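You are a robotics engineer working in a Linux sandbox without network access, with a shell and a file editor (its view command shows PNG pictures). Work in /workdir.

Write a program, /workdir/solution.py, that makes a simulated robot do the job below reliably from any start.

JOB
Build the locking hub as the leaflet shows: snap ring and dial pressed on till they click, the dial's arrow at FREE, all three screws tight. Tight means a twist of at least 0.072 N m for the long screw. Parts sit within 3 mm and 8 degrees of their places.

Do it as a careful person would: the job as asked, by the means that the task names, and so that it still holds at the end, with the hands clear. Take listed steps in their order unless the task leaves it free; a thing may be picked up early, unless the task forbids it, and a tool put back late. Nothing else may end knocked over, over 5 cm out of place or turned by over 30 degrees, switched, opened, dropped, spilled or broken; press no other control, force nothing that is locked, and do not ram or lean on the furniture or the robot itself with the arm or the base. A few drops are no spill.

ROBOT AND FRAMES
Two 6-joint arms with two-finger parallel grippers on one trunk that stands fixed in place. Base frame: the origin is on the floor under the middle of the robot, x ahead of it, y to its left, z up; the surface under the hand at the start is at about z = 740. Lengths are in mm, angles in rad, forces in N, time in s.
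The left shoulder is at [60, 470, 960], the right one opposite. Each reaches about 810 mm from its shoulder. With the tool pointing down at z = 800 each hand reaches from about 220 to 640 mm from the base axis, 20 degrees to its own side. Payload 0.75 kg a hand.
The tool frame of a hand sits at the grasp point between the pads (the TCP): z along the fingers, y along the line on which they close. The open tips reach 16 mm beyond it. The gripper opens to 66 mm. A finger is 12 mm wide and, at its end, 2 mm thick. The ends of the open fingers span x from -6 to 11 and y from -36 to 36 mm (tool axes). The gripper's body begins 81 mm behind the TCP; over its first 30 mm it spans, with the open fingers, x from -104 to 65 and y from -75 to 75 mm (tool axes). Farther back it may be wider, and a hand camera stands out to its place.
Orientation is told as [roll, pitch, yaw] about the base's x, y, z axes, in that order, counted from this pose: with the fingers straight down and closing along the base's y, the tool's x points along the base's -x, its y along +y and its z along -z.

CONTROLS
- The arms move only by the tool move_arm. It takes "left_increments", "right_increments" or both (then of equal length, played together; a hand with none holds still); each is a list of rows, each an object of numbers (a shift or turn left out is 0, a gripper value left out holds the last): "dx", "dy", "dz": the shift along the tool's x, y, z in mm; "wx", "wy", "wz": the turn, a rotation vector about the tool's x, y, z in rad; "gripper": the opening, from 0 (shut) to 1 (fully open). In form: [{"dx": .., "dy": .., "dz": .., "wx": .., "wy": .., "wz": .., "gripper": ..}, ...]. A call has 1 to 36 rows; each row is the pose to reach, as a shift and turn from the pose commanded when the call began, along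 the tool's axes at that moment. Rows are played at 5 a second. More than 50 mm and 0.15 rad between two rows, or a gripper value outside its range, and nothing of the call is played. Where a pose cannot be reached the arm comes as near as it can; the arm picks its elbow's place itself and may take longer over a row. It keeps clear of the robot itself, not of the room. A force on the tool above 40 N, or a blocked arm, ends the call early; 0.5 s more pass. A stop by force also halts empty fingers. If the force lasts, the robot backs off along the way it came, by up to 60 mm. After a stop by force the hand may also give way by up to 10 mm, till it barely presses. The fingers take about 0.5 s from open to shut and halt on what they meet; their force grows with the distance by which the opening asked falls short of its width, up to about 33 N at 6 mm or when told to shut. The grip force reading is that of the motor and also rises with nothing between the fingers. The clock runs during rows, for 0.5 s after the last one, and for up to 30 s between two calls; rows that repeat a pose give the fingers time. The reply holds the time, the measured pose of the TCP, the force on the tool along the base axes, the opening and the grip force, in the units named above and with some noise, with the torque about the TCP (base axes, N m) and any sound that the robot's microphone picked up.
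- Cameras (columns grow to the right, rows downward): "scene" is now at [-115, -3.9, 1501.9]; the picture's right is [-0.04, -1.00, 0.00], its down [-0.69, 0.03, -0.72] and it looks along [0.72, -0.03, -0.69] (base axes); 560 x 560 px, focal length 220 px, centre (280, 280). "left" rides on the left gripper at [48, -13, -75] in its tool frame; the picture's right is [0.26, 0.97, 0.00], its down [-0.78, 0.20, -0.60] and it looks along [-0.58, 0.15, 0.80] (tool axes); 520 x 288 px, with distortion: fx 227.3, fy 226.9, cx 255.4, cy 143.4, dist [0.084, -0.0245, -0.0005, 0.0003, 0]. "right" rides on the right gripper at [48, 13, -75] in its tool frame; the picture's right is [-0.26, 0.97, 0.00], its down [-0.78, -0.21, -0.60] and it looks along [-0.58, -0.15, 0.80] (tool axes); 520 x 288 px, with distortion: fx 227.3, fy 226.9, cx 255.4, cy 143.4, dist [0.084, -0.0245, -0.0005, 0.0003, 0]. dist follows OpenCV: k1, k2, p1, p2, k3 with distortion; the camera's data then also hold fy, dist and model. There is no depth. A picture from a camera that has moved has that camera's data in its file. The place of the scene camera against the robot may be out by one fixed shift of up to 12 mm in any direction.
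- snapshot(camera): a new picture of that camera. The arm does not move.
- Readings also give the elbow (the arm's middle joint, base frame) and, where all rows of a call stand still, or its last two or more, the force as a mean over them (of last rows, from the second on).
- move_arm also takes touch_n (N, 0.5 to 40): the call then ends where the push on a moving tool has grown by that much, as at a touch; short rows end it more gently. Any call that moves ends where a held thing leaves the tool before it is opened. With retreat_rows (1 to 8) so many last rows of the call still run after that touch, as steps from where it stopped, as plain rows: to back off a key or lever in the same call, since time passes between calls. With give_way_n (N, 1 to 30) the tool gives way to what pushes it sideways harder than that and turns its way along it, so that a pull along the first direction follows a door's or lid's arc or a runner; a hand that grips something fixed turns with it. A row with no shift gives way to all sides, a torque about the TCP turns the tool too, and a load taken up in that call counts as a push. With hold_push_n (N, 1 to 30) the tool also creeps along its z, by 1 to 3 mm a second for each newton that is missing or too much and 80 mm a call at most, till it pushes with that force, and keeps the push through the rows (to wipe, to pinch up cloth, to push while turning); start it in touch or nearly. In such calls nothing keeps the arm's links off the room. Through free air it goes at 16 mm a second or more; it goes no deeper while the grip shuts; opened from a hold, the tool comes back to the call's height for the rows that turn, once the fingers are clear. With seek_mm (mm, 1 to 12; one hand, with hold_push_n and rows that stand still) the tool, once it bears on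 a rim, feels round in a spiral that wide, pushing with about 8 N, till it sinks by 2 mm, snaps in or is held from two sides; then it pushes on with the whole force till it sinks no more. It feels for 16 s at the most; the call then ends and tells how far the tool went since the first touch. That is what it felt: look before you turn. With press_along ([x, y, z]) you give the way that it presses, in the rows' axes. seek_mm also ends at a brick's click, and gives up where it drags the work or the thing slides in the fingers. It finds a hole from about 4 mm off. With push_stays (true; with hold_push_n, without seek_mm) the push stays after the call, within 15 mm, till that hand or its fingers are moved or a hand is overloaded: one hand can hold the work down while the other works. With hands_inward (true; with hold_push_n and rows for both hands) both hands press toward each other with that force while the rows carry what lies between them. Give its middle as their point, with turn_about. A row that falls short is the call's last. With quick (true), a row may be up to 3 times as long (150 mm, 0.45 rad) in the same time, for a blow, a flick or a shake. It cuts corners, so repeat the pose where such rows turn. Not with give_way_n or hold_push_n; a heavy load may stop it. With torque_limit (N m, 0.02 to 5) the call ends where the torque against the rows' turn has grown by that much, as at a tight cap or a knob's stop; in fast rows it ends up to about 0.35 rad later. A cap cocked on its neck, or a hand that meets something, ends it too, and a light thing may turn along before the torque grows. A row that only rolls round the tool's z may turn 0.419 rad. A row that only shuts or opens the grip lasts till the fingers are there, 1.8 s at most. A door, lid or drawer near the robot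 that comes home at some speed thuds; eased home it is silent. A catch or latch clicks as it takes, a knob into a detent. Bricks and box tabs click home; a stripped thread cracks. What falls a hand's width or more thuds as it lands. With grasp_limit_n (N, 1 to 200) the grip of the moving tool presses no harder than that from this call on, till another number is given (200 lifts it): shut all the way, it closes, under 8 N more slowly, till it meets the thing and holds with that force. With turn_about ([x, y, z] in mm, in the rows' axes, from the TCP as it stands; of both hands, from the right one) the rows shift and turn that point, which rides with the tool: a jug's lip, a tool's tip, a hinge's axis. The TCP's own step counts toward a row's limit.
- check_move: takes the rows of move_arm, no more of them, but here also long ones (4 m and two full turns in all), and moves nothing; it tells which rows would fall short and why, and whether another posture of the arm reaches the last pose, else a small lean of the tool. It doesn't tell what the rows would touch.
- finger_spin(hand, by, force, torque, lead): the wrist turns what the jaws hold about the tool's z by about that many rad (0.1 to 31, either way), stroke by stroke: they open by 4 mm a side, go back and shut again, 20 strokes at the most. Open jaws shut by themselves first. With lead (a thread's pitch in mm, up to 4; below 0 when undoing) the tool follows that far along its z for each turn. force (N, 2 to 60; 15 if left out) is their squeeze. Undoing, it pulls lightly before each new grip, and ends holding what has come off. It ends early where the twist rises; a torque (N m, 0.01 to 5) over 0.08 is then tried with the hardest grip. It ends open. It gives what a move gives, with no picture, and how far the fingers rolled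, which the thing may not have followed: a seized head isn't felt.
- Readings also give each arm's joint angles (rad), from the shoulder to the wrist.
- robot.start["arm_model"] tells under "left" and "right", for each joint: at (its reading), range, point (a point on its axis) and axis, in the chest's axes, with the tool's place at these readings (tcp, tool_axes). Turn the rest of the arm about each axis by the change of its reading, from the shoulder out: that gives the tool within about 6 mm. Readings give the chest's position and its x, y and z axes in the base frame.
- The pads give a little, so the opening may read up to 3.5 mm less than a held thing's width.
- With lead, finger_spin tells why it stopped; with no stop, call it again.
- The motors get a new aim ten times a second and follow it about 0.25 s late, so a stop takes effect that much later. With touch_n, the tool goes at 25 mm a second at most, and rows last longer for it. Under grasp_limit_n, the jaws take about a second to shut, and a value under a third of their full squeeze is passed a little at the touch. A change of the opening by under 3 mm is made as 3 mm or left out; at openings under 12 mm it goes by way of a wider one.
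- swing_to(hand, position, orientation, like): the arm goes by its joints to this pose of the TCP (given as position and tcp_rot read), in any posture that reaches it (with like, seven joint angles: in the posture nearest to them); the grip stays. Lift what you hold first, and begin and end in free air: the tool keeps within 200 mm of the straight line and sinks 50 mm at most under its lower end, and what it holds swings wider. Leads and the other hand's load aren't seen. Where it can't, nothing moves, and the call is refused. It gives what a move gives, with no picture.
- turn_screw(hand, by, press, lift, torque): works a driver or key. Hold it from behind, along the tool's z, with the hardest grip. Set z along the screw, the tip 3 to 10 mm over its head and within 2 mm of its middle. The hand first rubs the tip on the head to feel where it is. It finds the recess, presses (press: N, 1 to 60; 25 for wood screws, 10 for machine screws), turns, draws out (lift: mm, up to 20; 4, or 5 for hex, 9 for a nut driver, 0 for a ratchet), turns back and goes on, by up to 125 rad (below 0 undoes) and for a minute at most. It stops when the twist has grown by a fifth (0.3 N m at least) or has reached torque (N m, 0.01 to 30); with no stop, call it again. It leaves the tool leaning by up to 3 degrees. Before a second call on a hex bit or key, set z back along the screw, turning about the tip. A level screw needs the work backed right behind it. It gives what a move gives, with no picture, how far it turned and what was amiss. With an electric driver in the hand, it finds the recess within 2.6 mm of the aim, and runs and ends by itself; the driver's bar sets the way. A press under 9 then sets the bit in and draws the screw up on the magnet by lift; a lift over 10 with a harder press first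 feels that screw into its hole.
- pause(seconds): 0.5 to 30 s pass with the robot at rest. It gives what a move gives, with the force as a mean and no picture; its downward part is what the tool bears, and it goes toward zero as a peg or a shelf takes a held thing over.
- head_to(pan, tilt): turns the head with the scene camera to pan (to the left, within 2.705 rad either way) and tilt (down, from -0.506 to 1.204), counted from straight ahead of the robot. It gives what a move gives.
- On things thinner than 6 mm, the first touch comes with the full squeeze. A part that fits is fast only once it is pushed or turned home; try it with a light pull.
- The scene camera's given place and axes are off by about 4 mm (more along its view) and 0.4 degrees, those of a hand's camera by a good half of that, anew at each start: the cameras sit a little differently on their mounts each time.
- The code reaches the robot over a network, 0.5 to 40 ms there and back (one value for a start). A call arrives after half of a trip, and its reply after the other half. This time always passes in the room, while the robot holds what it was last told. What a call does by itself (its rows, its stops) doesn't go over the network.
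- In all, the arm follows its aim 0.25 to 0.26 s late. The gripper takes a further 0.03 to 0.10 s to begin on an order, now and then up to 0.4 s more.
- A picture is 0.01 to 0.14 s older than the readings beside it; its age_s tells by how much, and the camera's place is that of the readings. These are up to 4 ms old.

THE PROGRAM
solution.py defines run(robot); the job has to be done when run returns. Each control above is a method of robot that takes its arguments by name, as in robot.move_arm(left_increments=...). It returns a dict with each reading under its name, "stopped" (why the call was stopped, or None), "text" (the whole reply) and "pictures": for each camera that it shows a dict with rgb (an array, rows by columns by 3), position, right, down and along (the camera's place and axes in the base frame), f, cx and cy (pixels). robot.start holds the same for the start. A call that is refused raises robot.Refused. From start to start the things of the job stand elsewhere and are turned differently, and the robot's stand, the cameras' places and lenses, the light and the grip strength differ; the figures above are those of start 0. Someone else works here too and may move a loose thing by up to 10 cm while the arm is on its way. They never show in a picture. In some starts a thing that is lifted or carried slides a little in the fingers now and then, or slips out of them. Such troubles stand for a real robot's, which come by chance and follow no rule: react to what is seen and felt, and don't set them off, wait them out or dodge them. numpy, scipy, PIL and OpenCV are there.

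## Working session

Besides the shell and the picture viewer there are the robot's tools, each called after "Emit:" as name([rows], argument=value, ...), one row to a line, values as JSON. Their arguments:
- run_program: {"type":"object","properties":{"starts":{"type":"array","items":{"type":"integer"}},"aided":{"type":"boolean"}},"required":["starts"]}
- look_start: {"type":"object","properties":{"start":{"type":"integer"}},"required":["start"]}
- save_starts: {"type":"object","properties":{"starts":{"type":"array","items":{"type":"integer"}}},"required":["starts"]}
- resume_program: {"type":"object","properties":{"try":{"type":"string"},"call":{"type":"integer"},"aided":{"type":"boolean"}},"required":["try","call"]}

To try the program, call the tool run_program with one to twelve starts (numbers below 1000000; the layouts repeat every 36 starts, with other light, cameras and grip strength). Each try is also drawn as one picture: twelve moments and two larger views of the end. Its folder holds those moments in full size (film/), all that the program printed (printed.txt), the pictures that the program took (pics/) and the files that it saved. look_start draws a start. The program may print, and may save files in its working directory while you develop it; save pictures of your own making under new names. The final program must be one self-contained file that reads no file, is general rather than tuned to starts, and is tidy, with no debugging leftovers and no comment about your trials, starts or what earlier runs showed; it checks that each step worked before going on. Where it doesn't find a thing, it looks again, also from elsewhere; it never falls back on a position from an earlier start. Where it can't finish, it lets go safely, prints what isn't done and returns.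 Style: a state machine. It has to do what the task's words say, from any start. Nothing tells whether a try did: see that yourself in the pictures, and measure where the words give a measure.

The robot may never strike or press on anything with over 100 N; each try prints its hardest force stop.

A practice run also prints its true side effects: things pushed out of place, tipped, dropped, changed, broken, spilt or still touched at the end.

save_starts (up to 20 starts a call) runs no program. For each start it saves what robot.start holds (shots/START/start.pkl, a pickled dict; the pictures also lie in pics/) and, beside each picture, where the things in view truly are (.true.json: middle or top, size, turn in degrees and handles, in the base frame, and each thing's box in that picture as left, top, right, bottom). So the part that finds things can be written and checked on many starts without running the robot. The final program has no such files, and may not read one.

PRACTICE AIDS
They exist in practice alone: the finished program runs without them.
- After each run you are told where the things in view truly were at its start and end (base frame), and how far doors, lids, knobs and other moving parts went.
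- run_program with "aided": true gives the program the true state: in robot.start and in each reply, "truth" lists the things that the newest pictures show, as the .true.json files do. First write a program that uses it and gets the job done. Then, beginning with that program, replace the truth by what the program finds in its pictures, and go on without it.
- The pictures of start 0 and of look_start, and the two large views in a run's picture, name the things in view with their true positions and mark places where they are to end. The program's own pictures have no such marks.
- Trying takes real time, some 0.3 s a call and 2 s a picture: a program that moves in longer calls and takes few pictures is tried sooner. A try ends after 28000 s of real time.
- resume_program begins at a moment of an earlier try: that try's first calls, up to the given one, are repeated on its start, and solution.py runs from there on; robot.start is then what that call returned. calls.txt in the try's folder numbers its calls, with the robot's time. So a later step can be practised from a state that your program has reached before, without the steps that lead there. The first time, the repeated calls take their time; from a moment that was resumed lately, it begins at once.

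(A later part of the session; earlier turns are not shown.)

```bash
cd /workdir && cat src/d_camera.py src/e_shapes.py
```

```text
# ---------------------------------------------------------------- pictures

LIGHT = np.array([1.0, 1.0, 1.0]) / 3
DARK = -LIGHT
RED = np.array([1.0, -0.5, -0.5])
GREEN = np.array([-0.5, 1.0, -0.5])
YELLOW = np.array([0.5, 0.5, -1.0])
BLUE = np.array([-1.0, 0.0, 1.0])
ANY = np.zeros(3)

FINGER = np.array([[8.3, 0.75, 18.2], [-1.5, 0.3, 17.0], [-23.6, 6.3, -45.0], [17.1, 19.1, -25.0]])
FINGER_HULLS = [
    np.vstack([FINGER, [[-34, 9, -75], [20.5, 26, -42], [18, 7, -36], [20, 34, -70]]]),
    np.array([[18, 7, -36], [25, 8, -46], [28, 9, -56], [27, 10, -66], [18, 26, -36], [25, 26, -46],
              [28, 27, -56], [27, 28, -66], [0, 10, -75], [0, 30, -75]], float)]


def nominal_mount(sign):
    """A hand camera's place in the tool frame, as drawn."""
    along = unit(np.array([-0.577, -0.1535 * sign, 0.802]))
    right = np.array([-0.2565 * sign, 0.9665, 0.0])
    right = unit(right - along * (right @ along))
    return pose([47.7, 12.6 * sign, -74.8], np.column_stack([right, np.cross(along, right), along]))


def on_fingers(points, width):
    """Points of one finger, put on both fingers at this opening."""
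    return [(points + [0, width / 2, 0]) * [1, side, 1] for side in (1, -1)]


class Picture:
    """One picture with its lens, the camera's place, and the pixels that something near hides."""

    def __init__(self, data, place=None):
        self.rgb = data["rgb"].astype(np.float32)
        self.tones = 60 * np.log(self.rgb + 25)
        self.slopes = [ndimage.gaussian_filter(self.tones, (1.3, 1.3, 0), order) for order in ((0, 1, 0), (1, 0, 0))]
        self.focal = np.array([data["f"], data.get("fy", data["f"])])
        self.centre = np.array([data["cx"], data["cy"]])
        self.dist = np.asarray(data.get("dist", np.zeros(5)), float)
        self.blocked = np.zeros(self.rgb.shape[:2], np.uint8)
        if place is None:
            u, _, vt = np.linalg.svd(np.column_stack([data["right"], data["down"], data["along"]]))
            place = pose(data["position"], u @ vt)
        self.place = place

    def pixels(self, P):
        """Where points in the camera's frame are seen."""
        z = np.maximum(P[..., 2], 1.0)
        x, y = np.clip(P[..., 0] / z, -1.6, 1.6), np.clip(P[..., 1] / z, -1.6, 1.6)
        k1, k2, p1, p2, k3 = self.dist
        r = x * x + y * y
        g = 1 + np.minimum(r, 2.0) * (k1 + np.minimum(r, 2.0) * (k2 + r * k3))
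        u = x * g + 2 * p1 * x * y + p2 * (r + 2 * x * x)
        v = y * g + p1 * (r + 2 * y * y) + 2 * p2 * x * y
        return np.stack([u, v], -1) * self.focal + self.centre

    def project(self, P):
        return self.pixels(apply(inv(self.place), P))

    def rays(self, uv):
        K = np.array([[self.focal[0], 0, self.centre[0]], [0, self.focal[1], self.centre[1]], [0, 0, 1]])
        xy = cv2.undistortPoints(np.asarray(uv, float).reshape(-1, 1, 2), K, self.dist).reshape(-1, 2)
        return unit(np.c_[xy, np.ones(len(xy))]) @ self.place[:3, :3].T

    def clear(self, uv):
        rows, cols = self.blocked.shape
        u, v = np.round(uv[..., 0]).astype(int), np.round(uv[..., 1]).astype(int)
        inside = (u > 2) & (u < cols - 3) & (v > 2) & (v < rows - 3)
        return inside & (self.blocked[np.clip(v, 0, rows - 1), np.clip(u, 0, cols - 1)] == 0)

    def block(self, points, margin=2):
        """Marks what the hull of these points hides."""
        a, b = np.triu_indices(len(points), 1)
        dense = np.vstack([points[a] + t * (points[b] - points[a]) for t in (0, 0.25, 0.5, 0.75, 1)])
        hull = cv2.convexHull(np.round(self.project(dense)).astype(np.int32))
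        cv2.fillConvexPoly(self.blocked, hull, 1)
        cv2.polylines(self.blocked, [hull], True, 1, 2 * margin)


def sample(image, uv):
    uv = uv.astype(np.float32)
    return cv2.remap(image, uv[..., 0], uv[..., 1], cv2.INTER_LINEAR, borderMode=cv2.BORDER_REPLICATE)


# ---------------------------------------------------------------- shapes and their fitting
#
# An edge sample is a row of four vectors: its point, the direction of the edge, the direction that
# leads off the face that it bounds, and the tone by which that face stands out from what is beside it.

def circle(radius, z, tone, centre=(0, 0), hole=False, gaps=()):
    n = int(np.clip(2.6 * radius, 16, 110))
    angles = np.arange(n) * 2 * np.pi / n
    for middle, half in gaps:
        angles = angles[abs(wrap(angles - middle)) > half]
    out = np.c_[np.cos(angles), np.sin(angles), 0 * angles]
    return np.c_[out * radius + [centre[0], centre[1], z], np.cross(UP, out), -out if hole else out,
                 np.tile(tone, (len(out), 1))]


def segment(a, b, out, tone, n):
    a, b = np.array(a, float), np.array(b, float)
    t = (np.arange(n)[:, None] + 0.5) / n
    return np.c_[a + t * (b - a), np.tile(np.r_[unit(b - a), out, tone], (n, 1))]


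def polyline(corners, z, tone, step=1.5, hole=False):
    """Edges through corners that run anticlockwise round a face, or round a hole in it."""
    corners = np.c_[np.array(corners, float)[:, :2], np.full(len(corners), z)]
    return np.vstack([segment(a + 0.08 * (b - a), b + 0.08 * (a - b), unit(np.cross(b - a, -UP if hole else UP)),
                              tone, max(3, int(norm(b - a) / step))) for a, b in zip(corners, corners[1:])])


def turned(edges, angle):
    return np.c_[np.hstack([edges[:, k:k + 3] @ rot_z(angle).T for k in (0, 3, 6)]), edges[:, 9:]]


def tube(outer, z0, z1, inner=0.0, centre=(0, 0)):
    return np.array([centre[0], centre[1], outer, inner, z0, z1], float)


def silhouette(eye, radius, z0, z1, tone, ends=(True, True), bevel=0.25):
    """The outline of an upright cylinder as seen from `eye`: its sides and, if wanted, its two ends."""
    toward, spread = np.arctan2(eye[1], eye[0]), np.arccos(min(radius / max(norm(eye[:2]), 1e-6), 1.0))
    edges = [segment(polar(radius, a, z0 + 1), polar(radius, a, z1 - 1), polar(1, a), tone, int(max(3, z1 - z0)))
             for a in (toward + spread, toward - spread) if spread > 0.4]
    for wanted, z, way in zip(ends, (z0, z1), (-1, 1)):
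        rim = circle(radius - bevel, z - bevel * way, tone)
        facing = ((eye - rim[:, :3]) * rim[:, 6:9]).sum(1) > 0
        if wanted:
            edges.append(rim[facing != ((eye[2] - z) * way > 0)])
    return edges


class Shape:
    """A thing's edges, the tubes that hide them, and the cylinders whose outline shows."""

    def __init__(self, edges=(), tubes=(), cylinders=()):
        self.edges = np.vstack([np.zeros((0, 12)), *edges])
        self.tubes, self.cylinders = list(tubes), list(cylinders)

    def outline(self, eye):
        edges = [self.edges] + [e for cylinder in self.cylinders for e in silhouette(eye, *cylinder)]
        edges = np.vstack(edges)
        sight = edges[:, None, :3] + unit(eye - edges[:, :3])[:, None] * np.arange(1.0, 9.0, 0.2)[:, None] ** 2
        hidden = np.zeros(len(edges), bool)
        for x, y, outer, inner, z0, z1 in self.tubes:
            r = np.hypot(sight[..., 0] - x, sight[..., 1] - y)
            hidden |= ((r < outer) & (r >= inner) & (sight[..., 2] > z0) & (sight[..., 2] < z1)).any(1)
        return edges[~hidden]


def project_edges(picture, T, edges):
    """Edge samples in a picture, and the directions along and across them. T is in the camera's frame."""
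    P = apply(T, edges[:, :3])
    uv = picture.pixels(P)
    along = unit(picture.pixels(P + 0.1 * edges[:, 3:6] @ T[:3, :3].T) - uv)
    across = np.c_[along[:, 1], -along[:, 0]]
    off_face = picture.pixels(P + 0.1 * edges[:, 6:9] @ T[:3, :3].T) - uv
    return uv, along, across * np.where((off_face * across).sum(1) < 0, -1, 1)[:, None]


def edge_strength(slope, edges):
    """How well slopes of tone (samples, places, channels) agree with what each edge sample expects."""
    unsigned = np.sqrt((slope @ LIGHT) ** 2 + 0.6 * (slope @ BLUE) ** 2)
    return np.where(edges[:, 9:].any(1)[:, None], -np.einsum("nsc,nc->ns", slope, edges[:, 9:]), unsigned)


def find_edges(picture, T, edges, reach):
    """Looks across each edge sample for its step in tone."""
    uv, along, across = project_edges(picture, T, edges)
    steps = np.arange(-reach - 1.5, reach + 1.51, 0.5)
    line = uv[:, None] + steps[:, None] * across[:, None]
    profile = sum(sample(picture.tones, line + k * along[:, None]) for k in (-0.8, 0, 0.8)) / 3
    strength = edge_strength(2 * ndimage.gaussian_filter1d(profile, 1.2, axis=1, order=1, mode="nearest"), edges)
    middle = strength[:, 1:-1]
    peaks = (middle >= strength[:, :-2]) & (middle > strength[:, 2:]) & (middle > 1.5) & picture.clear(line[:, 1:-1])
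    merit = np.where(peaks, np.sqrt(abs(middle)) * np.exp(-0.5 * (steps[1:-1] / (0.9 * reach)) ** 2), 0)
    rows, best = np.arange(len(uv)), merit.argmax(1) + 1
    before, peak, after = (strength[rows, best + k] for k in (-1, 0, 1))
    offset = steps[best] + 0.25 * (before - after) / np.minimum(before - 2 * peak + after, -1e-6)
    seen = picture.clear(uv)
    found = seen & (merit.max(1) > 0)
    return uv + across * np.where(found, offset, 0)[:, None], across, np.where(found, np.minimum(peak / 7, 1), 0), seen


class Fit:
    """Fits a shape's pose to pictures, starting from a guess whose doubt (mm and rad, own axes) is given."""

    def __init__(self, shape, pictures, guess, doubt, reaches=(8, 5, 3, 2), start=None):
        prior = np.diag(1 / np.square(doubt)) if np.ndim(doubt) == 1 else np.linalg.inv(doubt)
        self.shape, self.pose = shape, guess if start is None else start
        for reach in reaches:
            matches, self.seen = [], 0
            for picture in pictures:
                T = inv(picture.place) @ self.pose
                edges = shape.outline(inv(T)[:3, 3])
                if len(edges):
                    target, across, weight, seen = find_edges(picture, T, edges, reach)
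                    keep = weight > 0
                    matches.append((picture, edges[keep, :3], target[keep], across[keep], weight[keep]))
                    self.seen += int(seen.sum())
            for k in range(4):
                self.information, pull, self.merit = np.zeros((6, 6)), np.zeros(6), 0.0
                for match in matches:
                    self.add(*match, max(0.5, 0.35 * reach * 0.7 ** k))
                    pull += self.pull
                away = untwist(inv(guess) @ self.pose)
                self.pose = self.pose @ twist(np.linalg.solve(self.information + prior, pull - prior @ away))
        self.covariance = np.linalg.inv(self.information + prior)
        self.score = self.merit / max(self.seen, 20)

    def add(self, picture, points, target, across, weight, scale):
        T = inv(picture.place) @ self.pose
        P = apply(T, points)
        miss = ((target - picture.pixels(P)) * across).sum(1)
        gain = across * picture.focal / P[:, 2:]
        push = np.c_[gain, -(gain * P[:, :2]).sum(1) / P[:, 2]] @ T[:3, :3]
        J = np.c_[push, np.cross(points, push)]
        trust = weight / (1 + (miss / scale) ** 2) ** 2
        self.information += J.T @ (J * trust[:, None])
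        self.pull = J.T @ (trust * miss)
        self.merit += float((np.sqrt(weight) / (1 + (miss / 1.0) ** 4)).sum())


def best_fit(shape, pictures, guess, doubt, starts, reaches=(8, 5, 3, 2)):
    """The best of the fits that start from these small motions of the guess."""
    fits = [Fit(shape, pictures, guess, doubt, reaches, guess @ twist(np.array(s, float))) for s in starts]
    return max(fits, key=lambda fit: fit.score)


def agreement(shape, picture, T, shifts):
    """How well the outline of a shape at pose T lies on the picture's edges, for each of some shifts."""
    edges = shape.outline(apply(inv(T), picture.place[:3, 3]))
    edges = edges[::1 + len(edges) * len(shifts) // 150000]
    across = project_edges(picture, inv(picture.place) @ T, edges)[2]
    uv = picture.project(apply(T, edges[:, :3])[:, None] + shifts)
    slope = sum(sample(picture.slopes[k], uv) * across[:, k, None, None] for k in (0, 1))
    clear = picture.clear(uv)
    return (np.clip(edge_strength(slope, edges) / 4, -0.3, 1) * clear).sum(0) / np.maximum(clear.sum(0), len(edges) / 2)


def spot(shape, pictures, guess, span, doubt, period=0.0, tries=3):
    """Finds a shape within `span` mm of a guess, at any turn if its look repeats only after `period`."""
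    step = max(norm(guess[:3, 3] - pictures[-1].place[:3, 3]) / 150.0, span / 40.0)
    ticks = np.arange(-int(span / step), int(span / step) + 1) * step
    shifts = np.array([[x, y, 0.0] for x in ticks for y in ticks])
    value = agreement(shape, pictures[-1], guess, shifts).reshape(len(ticks), -1)
    peaks = np.flatnonzero(value == ndimage.maximum_filter(value, 5))
    fits = []
    for peak in sorted(peaks, key=lambda k: -value.flat[k])[:tries]:
        T = shifted(guess, shifts[peak])
        starts = [T]
        if period:
            T = Fit(shape, pictures, T, np.r_[doubt[:5], 1e-3], (4, 2)).pose
            turns = [T @ pose(R=rot_z(a)) for a in np.arange(0, period, 0.06)]
            merit = [sum(agreement(shape, p, S, np.zeros((1, 3)))[0] for p in pictures) for S in turns]
            best = np.flatnonzero(merit == ndimage.maximum_filter1d(merit, 5, mode="wrap"))
            starts = [turns[k] for k in sorted(best, key=lambda k: -merit[k])[:2]]
        fits += [Fit(shape, pictures, pose(shifted(guess, shifts[peak])[:3, 3], S[:3, :3]), doubt, (5, 3, 2), S)
                 for S in starts]
    return max(fits, key=lambda fit: fit.score)


def fit_mount(data, sign, width):
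    """A hand camera's true place on its hand, from the outline of the fingers."""
    near, far, back, outer = FINGER
    one = [(0.85 * near + 0.15 * far, 0.85 * far + 0.15 * near, [0, -1, 1], 8),
           (0.97 * far + 0.03 * back, back, [-1, -1, 0], 25), (0.95 * near + 0.05 * outer, outer, [1, 0, 0.3], 25)]
    edges = [segment(*on_fingers(np.array([a, b]), width)[k], np.array(out) * [1, side, 1], DARK, n)
             for a, b, out, n in one for k, side in enumerate((1, -1))]
    starts = [[x, y, 0, 0, 0, 0] for x, y in ((0, 0), (2, 0), (-2, 0), (0, 2), (0, -2))]
    picture = Picture(data, np.eye(4))
    fit = best_fit(Shape(edges), [picture], inv(nominal_mount(sign)), [3, 3, 3, 0.004, 0.004, 0.004], starts)
    return inv(fit.pose), fit.score


# ---------------------------------------------------------------- the parts of the hub
#
# A part's frame lies in the middle of its underside, with its axes as the base's once it is fitted.
# The base's frame lies in the middle of the flange's top.

FLANGE = 770.0
BOLT_CIRCLE = 37.5
SCREW_ANGLES = np.radians([0.0, 130.0, -130.0])
PIN_ANGLES = np.radians([45.0, -45.0])
SQUARE = np.array([[1, 1], [-1, 1], [-1, -1], [1, -1], [1, 1]])
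SIDEWAYS = ((np.pi / 2, 0.2), (-np.pi / 2, 0.2))


def holes(radius, z, angles):
    return [circle(radius, z, LIGHT, polar(BOLT_CIRCLE, angle), hole=True) for angle in angles]


def both_sides(edges):
    return [turned(edges, np.pi / 2), turned(edges, -np.pi / 2)]


def tab(inner, outer, half):
    return [(inner, -half), (outer, -half), (outer, half), (inner, half)]


PLATE_EDGES = [polyline(SQUARE * [58.2, 70.2], -23.0, ANY, step=4.0),
               *[circle(4.9, -18.3, LIGHT, corner * [46.3, 58.3]) for corner in SQUARE[:4]]]
FLANGE_EDGES = [circle(47.7, 0, ANY), *holes(2.8, 0, SCREW_ANGLES)]
BODY_EDGES = [circle(44.6, 34, LIGHT), circle(31.3, 34, LIGHT, hole=True, gaps=SIDEWAYS), *holes(3.2, 34, SCREW_ANGLES),
              *holes(4.45, 34, PIN_ANGLES), *both_sides(polyline(tab(32, 35.3, 4.4), 34, LIGHT, hole=True))]
COVER_EDGES = [circle(45.0, 20, ANY), circle(8.4, 20, ANY, hole=True), *holes(3.0, 20, SCREW_ANGLES),
               circle(3.2, 20, GREEN, (0, 30.6)), circle(3.2, 20, RED, (0, -30.6))]
ARROW = [(1.55, -12.2), (1.55, 7.7), (4.5, 7.7), (0, 20.1), (-4.5, 7.7), (-1.55, 7.7), (-1.55, -12.2), (1.55, -12.2)]

BASE = Shape([*PLATE_EDGES, *FLANGE_EDGES, *holes(4.3, 0, PIN_ANGLES), circle(7.0, 33, ANY)],
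             [tube(47.4, -22, -0.3), tube(12, 0, 24), tube(8.5, 0, 29)])
PIN = Shape([circle(3.5, 26, ANY)], cylinders=[(4.0, 0, 26, DARK, (True, False), 0.55)])
WASHER = Shape([circle(18.8, 4, YELLOW), circle(12.15, 4, LIGHT, hole=True)])
GEAR = Shape([polyline([polar(11.8, k * np.pi / 3 + np.pi / 6) for k in range(7)], 20, LIGHT, hole=True)],
             cylinders=[(18.4, 0, 20, DARK, (True, True), 0.5)])
SNAP_RING = Shape([circle(13.7, 6, YELLOW), circle(9.0, 6, LIGHT, hole=True)])
SPRING = Shape([circle(20.8, 24.5, BLUE, hole=True)], cylinders=[(24.5, 0, 26, BLUE, (True, True), 0.6)])
BODY = Shape(BODY_EDGES)
CLUTCH = Shape([circle(29.05, 14, LIGHT, gaps=SIDEWAYS), *both_sides(polyline(tab(30, 33.3, 3.1), 14, LIGHT, 1.0))])
CAM = Shape([circle(26.9, 14, LIGHT), circle(6.5, 26, ANY)], [tube(6.8, 14, 25)], [(7.0, 14, 26, ANY, (False, False))])
COVER = Shape(COVER_EDGES)
SCREW = Shape(tubes=[tube(3.8, 60, 63.5)], cylinders=[(2.5, 42, 59, ANY, (False, False)), (4.25, 59.5, 64, ANY)])
DIAL = Shape([circle(26.2, 6.8, RED), polyline(ARROW, 25, LIGHT, 1.3)],
             [tube(6.5, 7, 24.5, centre=(0, y)) for y in range(-18, 19, 6)])


class Part:
    """A loose part, how it is gripped, and where it goes.

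    period: the turn after which it looks the same (0 if round). span: its width between the fingers.
    aside: how far from its axis the fingers close. low: how far above its underside the fingertips end.
    entry, seat: the height of its underside over the flange where it first meets its mate, and at home.
    """

    def __init__(self, name, shape, radius, height, span, low, entry, seat, period=0.0, aside=0.0, place=(0, 0),
                 squeeze=200.0, spare=7.0, avoid=0.0):
        self.name, self.shape, self.radius, self.height, self.period = name, shape, radius, height, period
        self.span, self.low, self.aside, self.squeeze, self.avoid = span, low, aside, squeeze, avoid
        self.opening = min(span + 2 * spare, OPENING)
        self.entry, self.home = entry, pose([place[0], place[1], seat])
        self.pose = None

    def hull(self, T):
        return apply(T, [polar(self.radius, a, z) for a in np.arange(12) * np.pi / 6 for z in (0, self.height)])


def list_parts():
    """The parts in the leaflet's order."""
    pins = [Part("dowel pin", PIN, 4, 26, 8, 12, 0, -5, place=polar(BOLT_CIRCLE, a)) for a in PIN_ANGLES]
    screws = [Part("long screw", SCREW, 4.5, 64, 8.5, 57, 54, 0, place=polar(BOLT_CIRCLE, a)) for a in SCREW_ANGLES]
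    return [*pins,
            Part("bronze thrust washer", WASHER, 19, 4, 38, -2.5, 33, 0),
            Part("drive gear", GEAR, 19, 20, 38, 8, 33, 4, period=np.pi / 3),
            Part("snap ring", SNAP_RING, 14, 6, 28, -0.5, 33, 24),
            Part("return spring", SPRING, 24.5, 26, 49, 15, 30, 0, squeeze=12.0),
            Part("hub body", BODY, 45, 34, 15, 24, 26, 0, period=2 * np.pi, aside=37.2, avoid=0.45),
            Part("clutch ring", CLUTCH, 33.5, 14, 59, 7, 34, 26, period=np.pi, avoid=0.45),
            Part("nylon cam", CAM, 27, 26, 14, 16, 40, 40),
            Part("hub cover", COVER, 45, 20, 38, 15.5, 50, 34, period=2 * np.pi, aside=25.7, spare=3.0),
            *screws,
            Part("hub dial", DIAL, 26.5, 25, 13, 11, 66, 54, period=2 * np.pi)]
```

```bash
cd /workdir && cat src/f_plan.py src/h_work.py tmp/m1.py
```

```text
# ---------------------------------------------------------------- room and grips

HEADINGS = np.radians(np.arange(0, 360, 10))
LEANS = (0.0, 0.1, 0.2, 0.3, 0.38, 0.46, 0.54, 0.62, 0.7, 0.78)
HOVER = 45.0

# Points on the hand, each with the room that it needs.
FINGER_POINTS = np.array([[x, y, 17.6 - s, 0.5 + 0.08 * s] for s in (0, 4, 9, 15, 23, 33, 45, 60, 80)
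                          for x in np.linspace(-1.5 - 0.36 * s, 8.3 + 0.2 * s, 3)
                          for y in (0.09 * s, min(2 + 0.4 * s, 24.0))])
BODY_POINTS = np.array([[x, y, -81, 9] for x in (-30, 0, 30) for y in np.arange(-75, 76, 25)]
                       + [[x, y, z, 7] for x, z in ((57, -68), (70, -85)) for y in (-27, 0, 27)]
                       + [[x, y, -81, 9] for x in (-104, -80, -55) for y in (-30, 0, 30)], float)
PAD = np.array([[x, 0, 18.2 - 0.122 * (8.3 - x) - s] for s in np.arange(0, 9, 0.5)
                for x in np.linspace(-1.5 - 0.36 * s, 8.3 + 0.2 * s, 21)])


def hand_points(opening):
    fingers = [np.c_[points, FINGER_POINTS[:, 3]] for points in on_fingers(FINGER_POINTS[:, :3], opening)]
    return np.vstack([*fingers, BODY_POINTS])


def block(T, top, radius=0.0, half=(0, 0)):
    """Something that stands on the table: a box with rounded corners, or a cylinder."""
    return np.array([T[0, 3], T[1, 3], yaw_of(T), half[0], half[1], radius, top])


def gaps(P, blocks):
    """The distances from points to blocks; below zero inside."""
    x, y, yaw, half_x, half_y, radius, top = np.array(blocks).T
    dx, dy = P[:, :1] - x, P[:, 1:2] - y
    u = abs(dx * np.cos(yaw) + dy * np.sin(yaw)) - half_x
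    v = abs(dy * np.cos(yaw) - dx * np.sin(yaw)) - half_y
    side = np.hypot(np.maximum(u, 0), np.maximum(v, 0)) + np.minimum(np.maximum(u, v), 0) - radius
    over = P[:, 2:3] - top
    return np.hypot(np.maximum(side, 0), np.maximum(over, 0)) + np.minimum(np.maximum(side, over), 0)


def clearance(T, points, blocks):
    return float((gaps(apply(T, points[:, :3]), blocks).min(1) - points[:, 3]).min())


def grip_pose(part, heading, lean, side=1, low=None):
    """The tool's pose in a part's frame, with the lowest few millimetres of the pads on the part's sides."""
    pad = PAD @ tool_axes(0, lean).T
    lowest = pad[:, 2].min()
    middle = pad[pad[:, 2] < lowest + 4.0, 0].mean()
    return pose(rot_z(heading) @ [-middle, side * part.aside, (part.low if low is None else low) - lowest],
                tool_axes(heading, lean))


def raised(arm, T, level):
    """A pose over T at this height at least, drawn toward the shoulder as far as the reach needs."""
    T = shifted(T, UP * max(level - T[2, 3], 0))
    inward = polar(-4.0, arm.azimuth(T[:3, 3] - HAND * T[:3, 2]))
    while norm(T[:3, 3] - HAND * T[:3, 2] - arm.shoulder - arm.offsets[6:]) > 596.0:
        T = shifted(T, inward)
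    return T


def ease(arm, T, points, blocks, rise=HOVER):
    """How comfortable a working pose is, from 0 up to 2, or below 0 if it will not do."""
    slack = arm.slack(T)
    if slack >= 0:
        slack = min(slack, arm.slack(shifted(T, UP * rise)) + 3.0)
    if slack < 0:
        return slack / 100.0 - 1.0
    room = clearance(T, points, blocks)
    return room / 100.0 - 0.01 if room < 0 else float(np.sqrt(min(slack / 25.0, 1.0)) + np.sqrt(min(room / 8.0, 1.0)))


def viewpoints(arm, target, distance, blocks, leans=(0.0, 0.2, 0.4, 0.6, 0.8)):
    """Poses from which the hand's camera sees a point just beyond the open fingers, with their headings."""
    sight = unit(np.array([-17.0, 0.0, 50.0]) - arm.mount[:3, 3])
    points, views = hand_points(OPENING), []
    for lean in leans:
        for turn in np.arange(-1.2, 1.21, 0.2):
            R = tool_axes(arm.azimuth(target) + turn, lean)
            T = pose(target - R @ (arm.mount[:3, 3] + distance * sight), R)
            if arm.slack(T) > 3 and clearance(T, points, blocks) > 10:
                views.append((turn, lean, T))
    return views


# ---------------------------------------------------------------- the worker

RESTING = np.array([6.0, 6.0, 1.2, 0.006, 0.006, 0.15])
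OFFSET_DOUBT = np.array([0.03, 0.015, 0.02, 0.035, 0.04, 0.035, 8.0, 8.0, 5.0])


class Worker:
    """What is known of the bench, and the things that the hands can do on it."""

    def __init__(self, robot):
        self.robot = robot
        self.arms = [Arm(robot, "left"), Arm(robot, "right")]
        self.parts, self.fitted = list_parts(), []
        self.base, self.fixtures = None, []
        self.sightings = {arm.side: [] for arm in self.arms}

    # -- room

    def blocks(self, without=None):
        """All that the hands have to keep clear of."""
        blocks = [block(pose([500, 0, 0]), TABLE, half=(900, 900)), *self.fixtures]
        if self.base is not None:
            blocks += [block(self.base, FLANGE - 18, half=(59, 71)), block(self.base, FLANGE, 48),
                       block(self.base, FLANGE + 33, 10)]
        for part in self.parts:
            if part is not without and part.pose is not None:
                hull = part.hull(part.pose)
                middle = hull.mean(0)
                blocks.append(block(pose(middle), hull[:, 2].max(), np.hypot(*(hull - middle)[:, :2].T).max()))
        return blocks

    def travel(self, arm, T, opening=None):
        """Takes a hand to a pose, over everything on the way."""
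        points, blocks = hand_points(max(arm.width, opening or 0)), self.blocks(arm.held and arm.held.part)
        if arm.held:
            points = np.vstack([points, np.c_[arm.held.part.hull(arm.held.pose), np.full(24, 2.0)]])
        routes = []
        for level in (0, 840, 870, 900, 930, 970, 1010):
            up, over = raised(arm, arm.tool, level), raised(arm, T, level)
            across = arm.joint_path(arm.joints(up), arm.joints(over))
            room = min(clearance(arm.true_pose(q), points, blocks) for q in across)
            ends = min(clearance(arm.tool, points, blocks), clearance(T, points, blocks))
            routes.append((min(room, 22.0 if level else ends + 5.0 if ends < 17 else 22.0), -level, up, across, over))
            if room >= 22.0:
                break
        _, _, up, across, over = max(routes, key=lambda route: route[:2])
        path = arm.line_path(arm.tool, up, 25.0) + across + arm.line_path(over, T, 20.0)
        if arm.follow(path, opening):
            raise Trouble("the hand met something on its way")

    def park(self, arm):
        self.travel(arm, pose([300, -400 * arm.sign, 980], tool_axes(0.2 * arm.sign, 0)))

    def use(self, arm):
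        """Clears the other hand out of this one's way."""
        for other in self.arms:
            if other is not arm and (other.tool[1, 3] * -other.sign < 370 or other.tool[2, 3] < 940):
                self.park(other)

    # -- the base, and the arms' errors

    def calibrate(self, arm, fit, picture):
        """Takes one more sighting of the base into the estimate of an arm's errors."""
        doubt = np.linalg.inv(fit.information + np.diag([1e-3] * 3 + [0.1] * 3)) * 0.3
        doubt += np.diag(np.square([0.25, 0.25, 0.3, 0.003, 0.003, 0.002]))
        sightings = self.sightings[arm.side]
        sightings.append((arm.q, arm.mount @ inv(picture.place) @ fit.pose, np.linalg.inv(np.linalg.cholesky(doubt))))

        def misses(offsets):
            arm.offsets = offsets
            return np.concatenate([offsets / OFFSET_DOUBT] + [scale @ untwist(inv(self.base) @ arm.true_pose(q) @ seen)
                                                              for q, seen, scale in sightings])

        arm.offsets = least_squares(misses, arm.offsets, x_scale=OFFSET_DOUBT, loss="soft_l1", f_scale=2.0).x
        arm.tool = arm.true_pose(arm.q)

    def study_base(self, arm):
        """Looks at the base from several sides, to learn how the arm's readings err."""
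        self.use(arm)
        wishes = [(0.0, 0.0, 215), (0.0, 0.6, 150), (-0.8, 0.3, 150), (0.8, 0.3, 150), (0.0, 0.0, 140)]
        for turn, lean, distance in wishes:
            views = viewpoints(arm, self.base[:3, 3], distance, self.blocks())
            self.travel(arm, min(views, key=lambda v: abs(v[0] - turn) + 2 * abs(v[1] - lean))[2], OPENING)
            picture = arm.look()
            if self.sightings[arm.side]:
                fit = spot(BASE, [picture], self.base, 8, [4, 4, 4, 0.03, 0.03, 0.03], tries=2)
            else:
                fit = spot(BASE, [picture], self.base, 45, [9, 9, 15, 0.08, 0.08, 0.1], tries=4)
                fit = Fit(BASE, [picture], fit.pose, [9, 9, 15, 0.08, 0.08, 0.1])
            say('base', arm.side, picture.index, round(fit.score, 2), untwist(inv(self.base) @ fit.pose))
            if fit.score > 0.55:
                self.calibrate(arm, fit, picture)
        say('offsets', arm.offsets * np.r_[[100] * 6, 1, 1, 1])
        if len(self.sightings[arm.side]) < 3:
            raise Trouble("the base is not seen clearly")


class Hold:
    """A part in a hand, with its pose in the tool's frame."""

    def __init__(self, part, pose, width):
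        self.part, self.pose, self.width = part, pose, width

PINCH = np.array([3.0, 0.0, 14.0])
IN_HAND = np.array([1.5, 0.4, 1.5, 0.015, 0.08, 0.03])
DEG = np.array([1, 1, 1, 57.3, 57.3, 57.3])

def note(picture, k, T):
    with open('fits.pkl', 'ab') as f: _pk.dump((picture.index, k, T), f)

def grips(part, leans=LEANS):
    return [(heading, lean, side) for lean in leans for heading in HEADINGS for side in ((1, -1) if part.aside else (1,))
            if abs(wrap(heading, np.pi)) >= part.avoid]

def direct(w, part, arms=None, leans=LEANS):
    blocks = w.blocks(part); best = []
    home = w.base @ part.home
    for arm in arms or w.arms:
        pts = hand_points(part.opening); pts2 = hand_points(part.span + 4)
        cache = {}
        def at_home(h, lean, side):
            key = (round(np.degrees(h)) % 360, lean, side)
            if key not in cache: cache[key] = ease(arm, home @ grip_pose(part, h, lean, side), pts2, blocks[:2] if part.loose_check else blocks)
            return cache[key]
        for h, lean, side in grips(part, leans):
            G = grip_pose(part, h, lean, side)
            e1 = ease(arm, part.pose @ G, pts, blocks if not part.loose_pick else blocks[:1])
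            if e1 < 0: continue
            period = part.period or np.radians(10)
            e2, turn = max((at_home(h + t, lean, side), t) for t in np.arange(0, 6.28, period))
            if e2 >= 0: best.append((min(e1, e2) + 0.3 * max(e1, e2) - 0.8 * lean ** 2, arm, G, turn, (h, lean, side, e1, e2)))
    best.sort(key=lambda b: -b[0])
    return best

def watch_pose(w, arm, R, target, distance=150.0):
    sight = unit(np.array([-10.0, 0.0, 52.0]) - arm.mount[:3, 3])
    T = pose(target - R @ (arm.mount[:3, 3] + distance * sight), R)
    points, blocks = hand_points(OPENING), w.blocks()
    for _ in range(25):
        if clearance(T, points, blocks) > 7: break
        T = shifted(T, UP * 2 - 2 * R[:, 2])
    return T

def pick(w, arm, part, G):
    w.use(arm)
    T = part.pose @ G
    w.travel(arm, watch_pose(w, arm, T[:3, :3], apply(part.pose, [0, 0, part.height * 0.8]), 130 + part.radius), OPENING)
    picture = arm.look()
    fit = spot(part.shape, [picture], part.pose, 20, RESTING * [1, 1, 1.5, 1, 1, 1], 0.0)
    if not part.period: fit.pose = fit.pose @ pose(R=rot_z(yaw_of(part.pose) - yaw_of(fit.pose)))
    note(picture, w.parts.index(part), fit.pose)
    say('pick', part.name, 'pic', picture.index, 'score %.2f' % fit.score, untwist(inv(part.pose) @ fit.pose) * DEG, 'at', fit.pose[:3, 3], 'truth', true_of(w.robot, part.name, part.pose[:3, 3]))
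    part.pose = fit.pose
    T = part.pose @ G
    above = shifted(T, UP * (part.height - part.low + 14))
    arm.follow(arm.line_path(arm.tool, shifted(arm.tool, UP * max(above[2, 3] - arm.tool[2, 3], 0.1)), 10) + arm.line_path(shifted(arm.tool, UP * max(above[2, 3] - arm.tool[2, 3], 0.1)), above, 12.0), part.opening)
    arm.descend(T, PINCH)
    say('  miss', arm.miss(T, PINCH))
    before = arm.tool.copy()
    arm.grip(0, grasp_limit_n=part.squeeze)
    say('  width', arm.width, 'force', arm.reply[arm.side + '_finger_force'], 'moved', untwist(inv(before) @ arm.tool) * DEG)
    held = inv(arm.tool) @ part.pose
    held[1, 3] += (inv(G) @ [0, 0, part.low + 2, 1])[1] - apply(held, [0, 0, part.low + 2])[1]
    arm.held = Hold(part, held, arm.width); part.pose = None
    arm.line(shifted(arm.tool, UP * part.lift), 6.0)

def check(w, arm, picture=None, floor=None):
    picture = picture or arm.look(); h = arm.held
    A = adjoint(inv(h.pose) @ pose(PINCH))
    doubt = A @ np.diag(IN_HAND ** 2) @ A.T
    doubt[5, 5] += 0.05 ** 2
    guess = arm.tool @ h.pose
    if floor is not None:
        row = np.r_[guess[2, :3], 0, 0, 0]
        gain = doubt @ row / (row @ doubt @ row + 0.15 ** 2)
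        guess = guess @ twist(gain * (floor - guess[2, 3])); doubt = doubt - np.outer(gain, row @ doubt)
    starts = [A @ np.array([0, 0, dz, 0, t, 0]) for dz, t in ((0, 0), (0, .12), (0, -.12), (2.5, 0))]
    fit = best_fit(h.part.shape, [picture], guess, doubt, starts, (6, 4, 2))
    if not h.part.period: fit.pose = fit.pose @ pose(R=rot_z(-untwist(inv(guess) @ fit.pose)[5]))
    new = inv(arm.tool) @ fit.pose
    say('  hand pic', picture.index, 'score %.2f' % fit.score, 'seen', fit.seen, 'w', arm.width, 'moved', np.round(untwist(inv(h.pose) @ new) * DEG, 1),
        'at', np.round(fit.pose[:3, 3], 1), 'tilt %.1f' % np.degrees(tilt_of(fit.pose)), 'yaw %.1f' % np.degrees(yaw_of(fit.pose)), 'truth', true_of(w.robot, h.part.name, fit.pose[:3, 3]))
    note(picture, w.parts.index(h.part), fit.pose)
    h.pose = new
    return picture

def assembly(w):
    names = [p.name for p in w.fitted]
    tubes = list(BASE.tubes) + [tube(p.radius, p.home[2, 3], p.home[2, 3] + p.height - 0.3, centre=p.home[:2, 3]) for p in w.fitted]
    edges = [*PLATE_EDGES]
    if 'hub body' not in names:
        edges += [*FLANGE_EDGES, *holes(4.3, 0, PIN_ANGLES[names.count('dowel pin'):])]
    elif 'hub cover' not in names: edges += BODY_EDGES
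    else: edges += [e + np.r_[0, 0, w.parts[9].home[2, 3], [0] * 9] for e in COVER_EDGES]
    return Shape(edges, tubes)

def sight(w, arm, touching=False):
    h = arm.held; part = h.part
    picture = arm.look(); mask = picture.blocked.copy()
    picture.block(part.hull(arm.tool @ h.pose), 4)
    fit = Fit(assembly(w), [picture], w.base, [1.5, 1.5, 1.0, 0.005, 0.005, 0.005], (5, 3, 2))
    say('  base score %.2f' % fit.score, 'seen', fit.seen, np.round(untwist(inv(w.base) @ fit.pose) * DEG, 1))
    note(picture, -1, fit.pose)
    picture.blocked = mask
    check(w, arm, picture, apply(fit.pose, [*part.home[:2, 3], part.entry])[2] if touching else None)
    return fit.pose

def hover(w, arm, goal, within=0.8):
    h = arm.held; part = h.part; tip = h.pose[:3, 3]
    T = shifted(goal, UP * (part.entry - part.home[2, 3])) @ inv(h.pose)
    for k in range(4):
        if k or arm.miss(T, tip)[2] < 8: arm.line(shifted(T, UP * 15), 7.0)
        for z in (9, 3.5): arm.line(shifted(T, UP * z), 7.0)
        miss = arm.miss(T, tip)
        if norm(miss[:2]) < within + 0.15 * k: break
    say('  hover', k, miss @ rot_z(arm.azimuth(goal[:3, 3])))

def lower(w, arm, goal, most, until=-2.0):
    h = arm.held; part = h.part; tip = h.pose[:3, 3]; T = goal @ inv(h.pose); az = rot_z(arm.azimuth(goal[:3, 3]))
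    height, push = arm.miss(T, tip)[2], 0.0
    while height > until and push <= most:
        if push: r = arm.press(shifted(T, UP * (height - 1.0)), tip, -UP * push, rows=2)
        else: r = arm.line(shifted(T, UP * (height - 5.0)), 3.0, free=False)
        before, miss = height, arm.miss(T, tip); height = miss[2]
        say('    push %.0f' % push, 'lat', miss[:2] @ az[:2, :2], 'z %.1f' % (height + part.home[2, 3]), 'rot', np.round(np.degrees(rot_log(arm.tool[:3, :3] @ T[:3, :3].T)), 1), 'F', np.round(arm.force @ az), 'w', arm.width, extra(arm.reply)[:80])
        if r: break
        push = max(push - 3.0, 0.0) if before - height > (0.7 if push else 2.5) else push + 3.0
    return height

def rise(w, arm, by):
    arm.press(arm.tool, PINCH, [0, 0, 0], rows=2)
    arm.line(shifted(arm.tool, UP * by), 6.0)

def insert(w, arm, turn, most=6.0, until=-2.0):
    h = arm.held; part = h.part
    home = part.home @ pose(R=rot_z(turn)); gap = part.entry - part.home[2, 3]
    w.travel(arm, shifted(w.base @ home, UP * (gap + 14)) @ inv(h.pose))
    base = sight(w, arm)
    if part.radius < 5:
        beside = shifted(base @ home, np.cross(UP, unit(part.home[:3, 3] * [1, 1, 0])) * 9 - unit(part.home[:3, 3] * [1, 1, 0]) * 2)
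        hover(w, arm, beside, 2.0); lower(w, arm, beside, 0.0, gap - 4)
        base = sight(w, arm, True); rise(w, arm, 12)
    for attempt in range(4):
        hover(w, arm, base @ home)
        height = lower(w, arm, base @ home, most, until)
        if height < gap - 3: break
        base = sight(w, arm, part.radius < 5); rise(w, arm, 12)
    return base @ home

def release(w, arm, goal, spare=6):
    h = arm.held; part = h.part
    arm.press(arm.tool, PINCH, [0, 0, 0], rows=2)
    arm.grip(min(arm.width + spare, OPENING), 4); arm.held = None
    part.pose = goal; w.fitted.append(part)
    arm.line(shifted(arm.tool, UP * max(25, 812 - arm.tool[2, 3] + 18)), 7.0)
    verify(w, arm, part, goal)

def verify(w, arm, part, goal):
    w.travel(arm, watch_pose(w, arm, arm.tool[:3, :3], apply(goal, [0, 0, part.height]), 130 + part.radius), OPENING)
    picture = arm.look()
    fit = best_fit(part.shape, [picture], goal, [0.5, 0.5, 6, 0.03, 0.03, 0.1], [[0, 0, z, 0, 0, 0] for z in (-8, -4, 0, 4, 8)], (5, 3, 2))
    note(picture, w.parts.index(part), fit.pose)
    say('  after pic', picture.index, 'score %.2f' % fit.score, np.round(untwist(inv(goal) @ fit.pose) * DEG, 1), 'truth', true_of(w.robot, part.name, goal[:3, 3]), 'goal', goal[:3, 3])

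def prep(w):
    for p in w.parts:
        p.loose_check = p.name != 'dowel pin'
        p.loose_pick = p.name in ('long screw',)
        p.lift = 50 if p.name == 'long screw' else 24

def do(w, k, most=6.0, until=-2.0, arms=None, leans=LEANS):
    part = w.parts[k]
    plans = direct(w, part, arms, leans)
    _, arm, G, turn, info = plans[0]
    say('PLAN', part.name, arm.side, np.array(info), round(turn, 2), len(plans))
    pick(w, arm, part, G)
    goal = insert(w, arm, turn, most, until)
    check(w, arm)
    release(w, arm, goal)
    checkpoint(w, 'p%d' % k)
```

```bash
cd /workdir && cat tmp/dev.py tmp/x3.py tmp/x4.py tmp/fv.py tmp/env.py tmp/db.py tmp/o1.py; ls runs tmp
```

```text
import pickle as _pk
np.set_printoptions(precision=2, suppress=True, linewidth=190)
LOG = []
class Rec:
    """dev wrapper: counts calls, keeps replies"""
    def __init__(s, robot, n=0):
        s._r = robot; s.n = n; s.start = robot.start; s.Refused = robot.Refused; s.truth = {}
    def __getattr__(s, name):
        if name.startswith('_'): raise AttributeError(name)
        f = getattr(s._r, name)
        def call(**kw):
            r = f(**kw); s.n += 1
            if r.get('truth'): s.truth = r['truth']
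            if r.get('stopped'): print('  [%d] stopped: %s' % (s.n, r['stopped']))
            return r
        return call
def extra(r):
    skip = ('t:', 'left_', 'right_', 'chest', 'head pan', 'right joints', 'left joints')
    return ' | '.join(l for l in r['text'].split('\n') if not l.startswith(skip))
_out = open('dbg.txt', 'w')
def say(*a):
    print(*a, file=_out); _out.flush()
PICS = []
_look = Arm.look
def look(self):
    raw = self.robot.snapshot; box = {}
    class R:
        def snapshot(s, **k):
            r = raw(**k); box['r'] = r; return r
    keep = self.robot; self.robot = R()
    try: p = _look(self)
    finally: self.robot = keep
    p.index = len(PICS)
    PICS.append(dict(side=self.side, pic=box['r']['pictures'][self.side], place=p.place.copy(), tool=self.tool.copy(), q=self.q.copy(), width=self.width,
                     truth=box['r'].get('truth'), call=keep.n, mount=self.mount.copy()))
    with open('pics.pkl', 'ab') as f: _pk.dump(PICS[-1], f)
    return p
Arm.look = look
MOVES = []
_follow = Arm.follow
def follow(self, path, opening=None, free=True, **o):
    q0 = self.q.copy(); r = _follow(self, path, opening, free, **o)
    with open('moves.pkl', 'ab') as f:
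        _pk.dump(dict(side=self.side, q0=q0, goal=path[-1], q=self.q.copy(), way=self.way.copy(), n=len(path), free=free, stop=r, force=self.force, call=self.robot.n,
                      err=self.tool[:3, 3] - self.true_pose(path[-1])[:3, 3], cmd=self.command.copy()), f)
    return r
Arm.follow = follow
import os, copy
BASES = {0:(497,-68),1:(440,142),2:(447,82),3:(497,-22),4:(497,-15),5:(490,-22),6:(555,37),7:(482,132),8:(444,35),9:(552,35),10:(502,87),11:(500,82),12:(447,-65),13:(505,-72)}
def tpose(t):
    return pose([*t['centre'][:2], t['foot_top_z'][0]], rot_z(np.radians(t['yaw']) + np.pi / 2))
def note_truth(w, truth):
    """dev: coarse places from the truth"""
    seen = {}
    for t in truth:
        n = t['name']
        if n in ('gear board', 'long screw holder', 'screwdriver holder', 'stubby screwdriver'): w.fx[n] = t
        else: seen.setdefault(n, []).append(t)
    for n, ts in seen.items():
        for t in ts:
            ps = [p for p in w.parts if p.name == n]
            if any(p.pose is not None and norm(p.pose[:2, 3] - t['centre'][:2]) < 20 for p in ps): continue
            for p in ps:
                if p.pose is None: p.pose = tpose(t); break
    F = []
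    for n, t in w.fx.items():
        T = pose(t['centre'], rot_z(np.radians(t['yaw'])))
        if n == 'gear board': F += [block(T, 752, half=(100, 75))]
        elif n == 'long screw holder': F += [block(T, 792, half=(70, 15)), block(T, 750, half=(70, 30))]
        elif n == 'screwdriver holder': F += [block(T, 780, half=(25, 25))]
        else: F += [block(T, t['foot_top_z'][1], 22)]
    w.fixtures = F
def checkpoint(w, tag):
    r = w.robot; w.robot = None
    for a in w.arms: a.robot = None
    _pk.dump((r.n, w.__dict__ | dict(arms=[dict(a.__dict__, held=a.held and dict(a.held.__dict__, part=w.parts.index(a.held.part))) for a in w.arms],
        parts=[p.pose for p in w.parts], fitted=[w.parts.index(p) for p in w.fitted])), open('ck_%s.pkl' % tag, 'wb'))
    w.robot = r
    for a in w.arms: a.robot = r
    say('CHECKPOINT', tag, 'call', r.n)
def restore(robot, path):
    n, d = _pk.load(open(path, 'rb')); robot.n = n
    w = Worker(robot)
    for p, T in zip(w.parts, d['parts']): p.pose = T
    for a, s in zip(w.arms, d['arms']):
        a.__dict__.update(s); a.robot = robot
        if s['held']: a.held = Hold.__new__(Hold); a.held.__dict__.update(s['held'], part=w.parts[s['held']['part']])
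    w.__dict__.update({k: v for k, v in d.items() if k not in ('arms', 'parts', 'fitted', 'robot')}); w.fitted = [w.parts[k] for k in d['fitted']]
    return w
def true_of(robot, name, near=None, cam='scene'):
    ts = [t for t in robot.truth if t['name'] == name]
    if near is not None: ts = sorted(ts, key=lambda t: norm(np.array(t['centre'][:2]) - near[:2]))[:1]
    return [(t['centre'], t['yaw'], t['tilt'], t['foot_top_z']) for t in ts]
def run(robot):
    robot=Rec(robot); w=Worker(robot); w.fx={}
    for arm in w.arms: arm.mount,sc=fit_mount(robot.start['pictures'][arm.side],arm.sign,arm.width); say(sc)
    note_truth(w,robot.start['truth'])
    w.base=pose([*BASES[LAYOUT],FLANGE])
    for arm in w.arms: w.study_base(arm); note_truth(w,robot.truth)
    w.park(w.arms[1]); robot.snapshot(camera='scene'); note_truth(w,robot.truth); w.park(w.arms[1])
    say([(p.name,p.pose is not None) for p in w.parts],w.fx.keys())
    checkpoint(w,'cal')
LAYOUT=9
def run(robot):
    robot=Rec(robot); w=restore(robot,'/workdir/runs/013_start9/ck_cal.pkl'); prep(w)
    do(w,0)
    do(w,2,3.0)
    do(w,3)
# view fits of a run: fv.py run [idx,...] [crop]
exec(open('/workdir/tmp/env.py').read())
run=last_run() if sys.argv[1]=='-' else '/workdir/runs/'+sys.argv[1]
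P=stream(run+'/pics.pkl'); F=stream(run+'/fits.pkl') if glob.glob(run+'/fits.pkl') else []
idx=[int(x) for x in sys.argv[2].split(',')] if len(sys.argv)>2 and sys.argv[2]!='all' else range(len(P))
crop=int(sys.argv[3]) if len(sys.argv)>3 else 200
parts=list_parts(); ims=[]; z=520/crop
for i in idx:
    p=mk(P[i]); im=cv2.resize((255*(p.rgb/255)**.7).astype('u1'),None,fx=z,fy=z,interpolation=cv2.INTER_CUBIC); c=None
    for j,k,T in F:
        if j==i and '-n' not in sys.argv:
            sh=BASE if k<0 else parts[k].shape
            E=sh.outline(apply(inv(T),p.place[:3,3])); uv=p.project(apply(T,E[:,:3])); ok=p.clear(uv)
            for (u,v),o in zip((uv+.5)*z-.5,ok):
                if o: cv2.circle(im,(int(round(u)),int(round(v))),0 if k<0 else 1,(255,0,255),-1)
    c=(p.project(apply(P[i]['tool'],[0,0,25]))*z).astype(int); k=520
    x0=int(np.clip(c[0]-k//2,0,im.shape[1]-k)); y0=int(np.clip(c[1]-k//2,0,im.shape[0]-k))
    im=im[y0:y0+k,x0:x0+k][::-1,::-1].copy(); cv2.putText(im,str(i),(4,16),0,0.6,(255,255,0),1,cv2.LINE_AA); ims.append(im)
grid(ims,3)
import sys,glob; sys.path.insert(0,'/workdir/tmp')
from show import *
for f in sorted(glob.glob('/workdir/src/*.py')): exec(compile(open(f).read(),f,'exec'))
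np.set_printoptions(precision=2,suppress=True,linewidth=190)
exec(open('/workdir/tmp/vdraw.py').read())
def stream(path):
    out=[]
    with open(path,'rb') as f:
        while True:
            try: out.append(pickle.load(f))
            except EOFError: return out
def last_run(k=-1): return sorted(glob.glob('/workdir/runs/*'))[k]
def mk(e,block=True):
    p=Picture(e['pic'],e['place'])
    if block:
        for H in FINGER_HULLS:
            for V in on_fingers(H,e['width']): p.block(apply(e['tool'],V))
    return p
import json,glob,numpy as np
def layout(n):
    out=[]
    for s in (n,n+36):
        for f in sorted(glob.glob(f'/workdir/shots/{s}/pics/*.true.json')):
            d=json.load(open(f))
            for t in (d if isinstance(d,list) else d['things']):
                if not any(o['name']==t['name'] and np.hypot(*(np.array(o['centre'][:2])-t['centre'][:2]))<15 for o in out): out.append(t)
    return out
if __name__=='__main__':
    import collections
    for n in range(20):
        L=layout(n); c=collections.Counter(t['name'] for t in L)
        want={'dowel pin':2,'bronze thrust washer':1,'drive gear':1,'return spring':1,'hub body':1,'clutch ring':1,'nylon cam':1,'hub cover':1,'snap ring':1,'long screw':3,'hub dial':1,'gear board':1,'long screw holder':1,'screwdriver holder':1,'stubby screwdriver':1}
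        miss={k:v-c[k] for k,v in want.items() if c[k]!=v}
        far=[]
        for t in L:
            if t['name'] in list(want)[:11]:
                x,y,z=t['centre']; d=min(np.hypot(x-60,y-470),np.hypot(x-60,y+470))
                if d>635 or t['tilt']>3: far.append('%s(%d,%d,%d d%d t%d)'%(t['name'].split()[-1],x,y,t['foot_top_z'][0],d,t['tilt']))
        print(n,'missing',{k.split()[-1] if 'driver h' not in k else 'dh':v for k,v in miss.items()},' '.join(far))
exec(open('/workdir/tmp/env.py').read())
import os; os.chdir('/tmp')
exec(open('/workdir/tmp/dev.py').read()); exec(open('/workdir/tmp/m1.py').read())
class Fake:
    Refused=Exception
    def __init__(s,n): s.start=pickle.load(open(f'/workdir/shots/{n}/start.pkl','rb'))
w=restore(Rec(Fake(9)),'/workdir/runs/013_start9/ck_cal.pkl'); prep(w)
print(np.array(w.fixtures))
for p in w.parts:
    pl=direct(w,p); print(p.name,p.pose[:3,3],len(pl),pl and (pl[0][1].side,np.array(pl[0][4])))
runs:
002_start1
003_start0
004_start16
004_start2
005_start2
007_start12
008_start12
008_start48
008_start8
009_start12
009_start8
010_start8
011_start9
012_start9
013_start9
014_start9
015_start9
016_start9
017_start9
018_start9
019_start9
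020_start9

tmp:
ba.py
base.pkl
base1.py
base2.pkl
base2.py
d4.py
db.py
dev.py
dims.pkl
dims.py
dims2.py
dims3.py
e1.py
e2.py
e3.py
e4.py
e5.py
e6.py
env.py
f1.py
f2.py
f3.py
fing.pkl
fing.py
fing2.py
fing3.py
fing4.py
fr.py
fv.py
k2.py
kin1.py
lib0.py
lib1.py
m1.py
m2.py
mont.png
mont.py
o1.py
ortho.py
plot.py
rect.py
s2.py
s3.py
show.py
v.png
vdraw.py
vis0.py
x1.py
x2.py
x3.py
x4.py
x5.py
x6.py
x7.py
x8.py
x9.py
```

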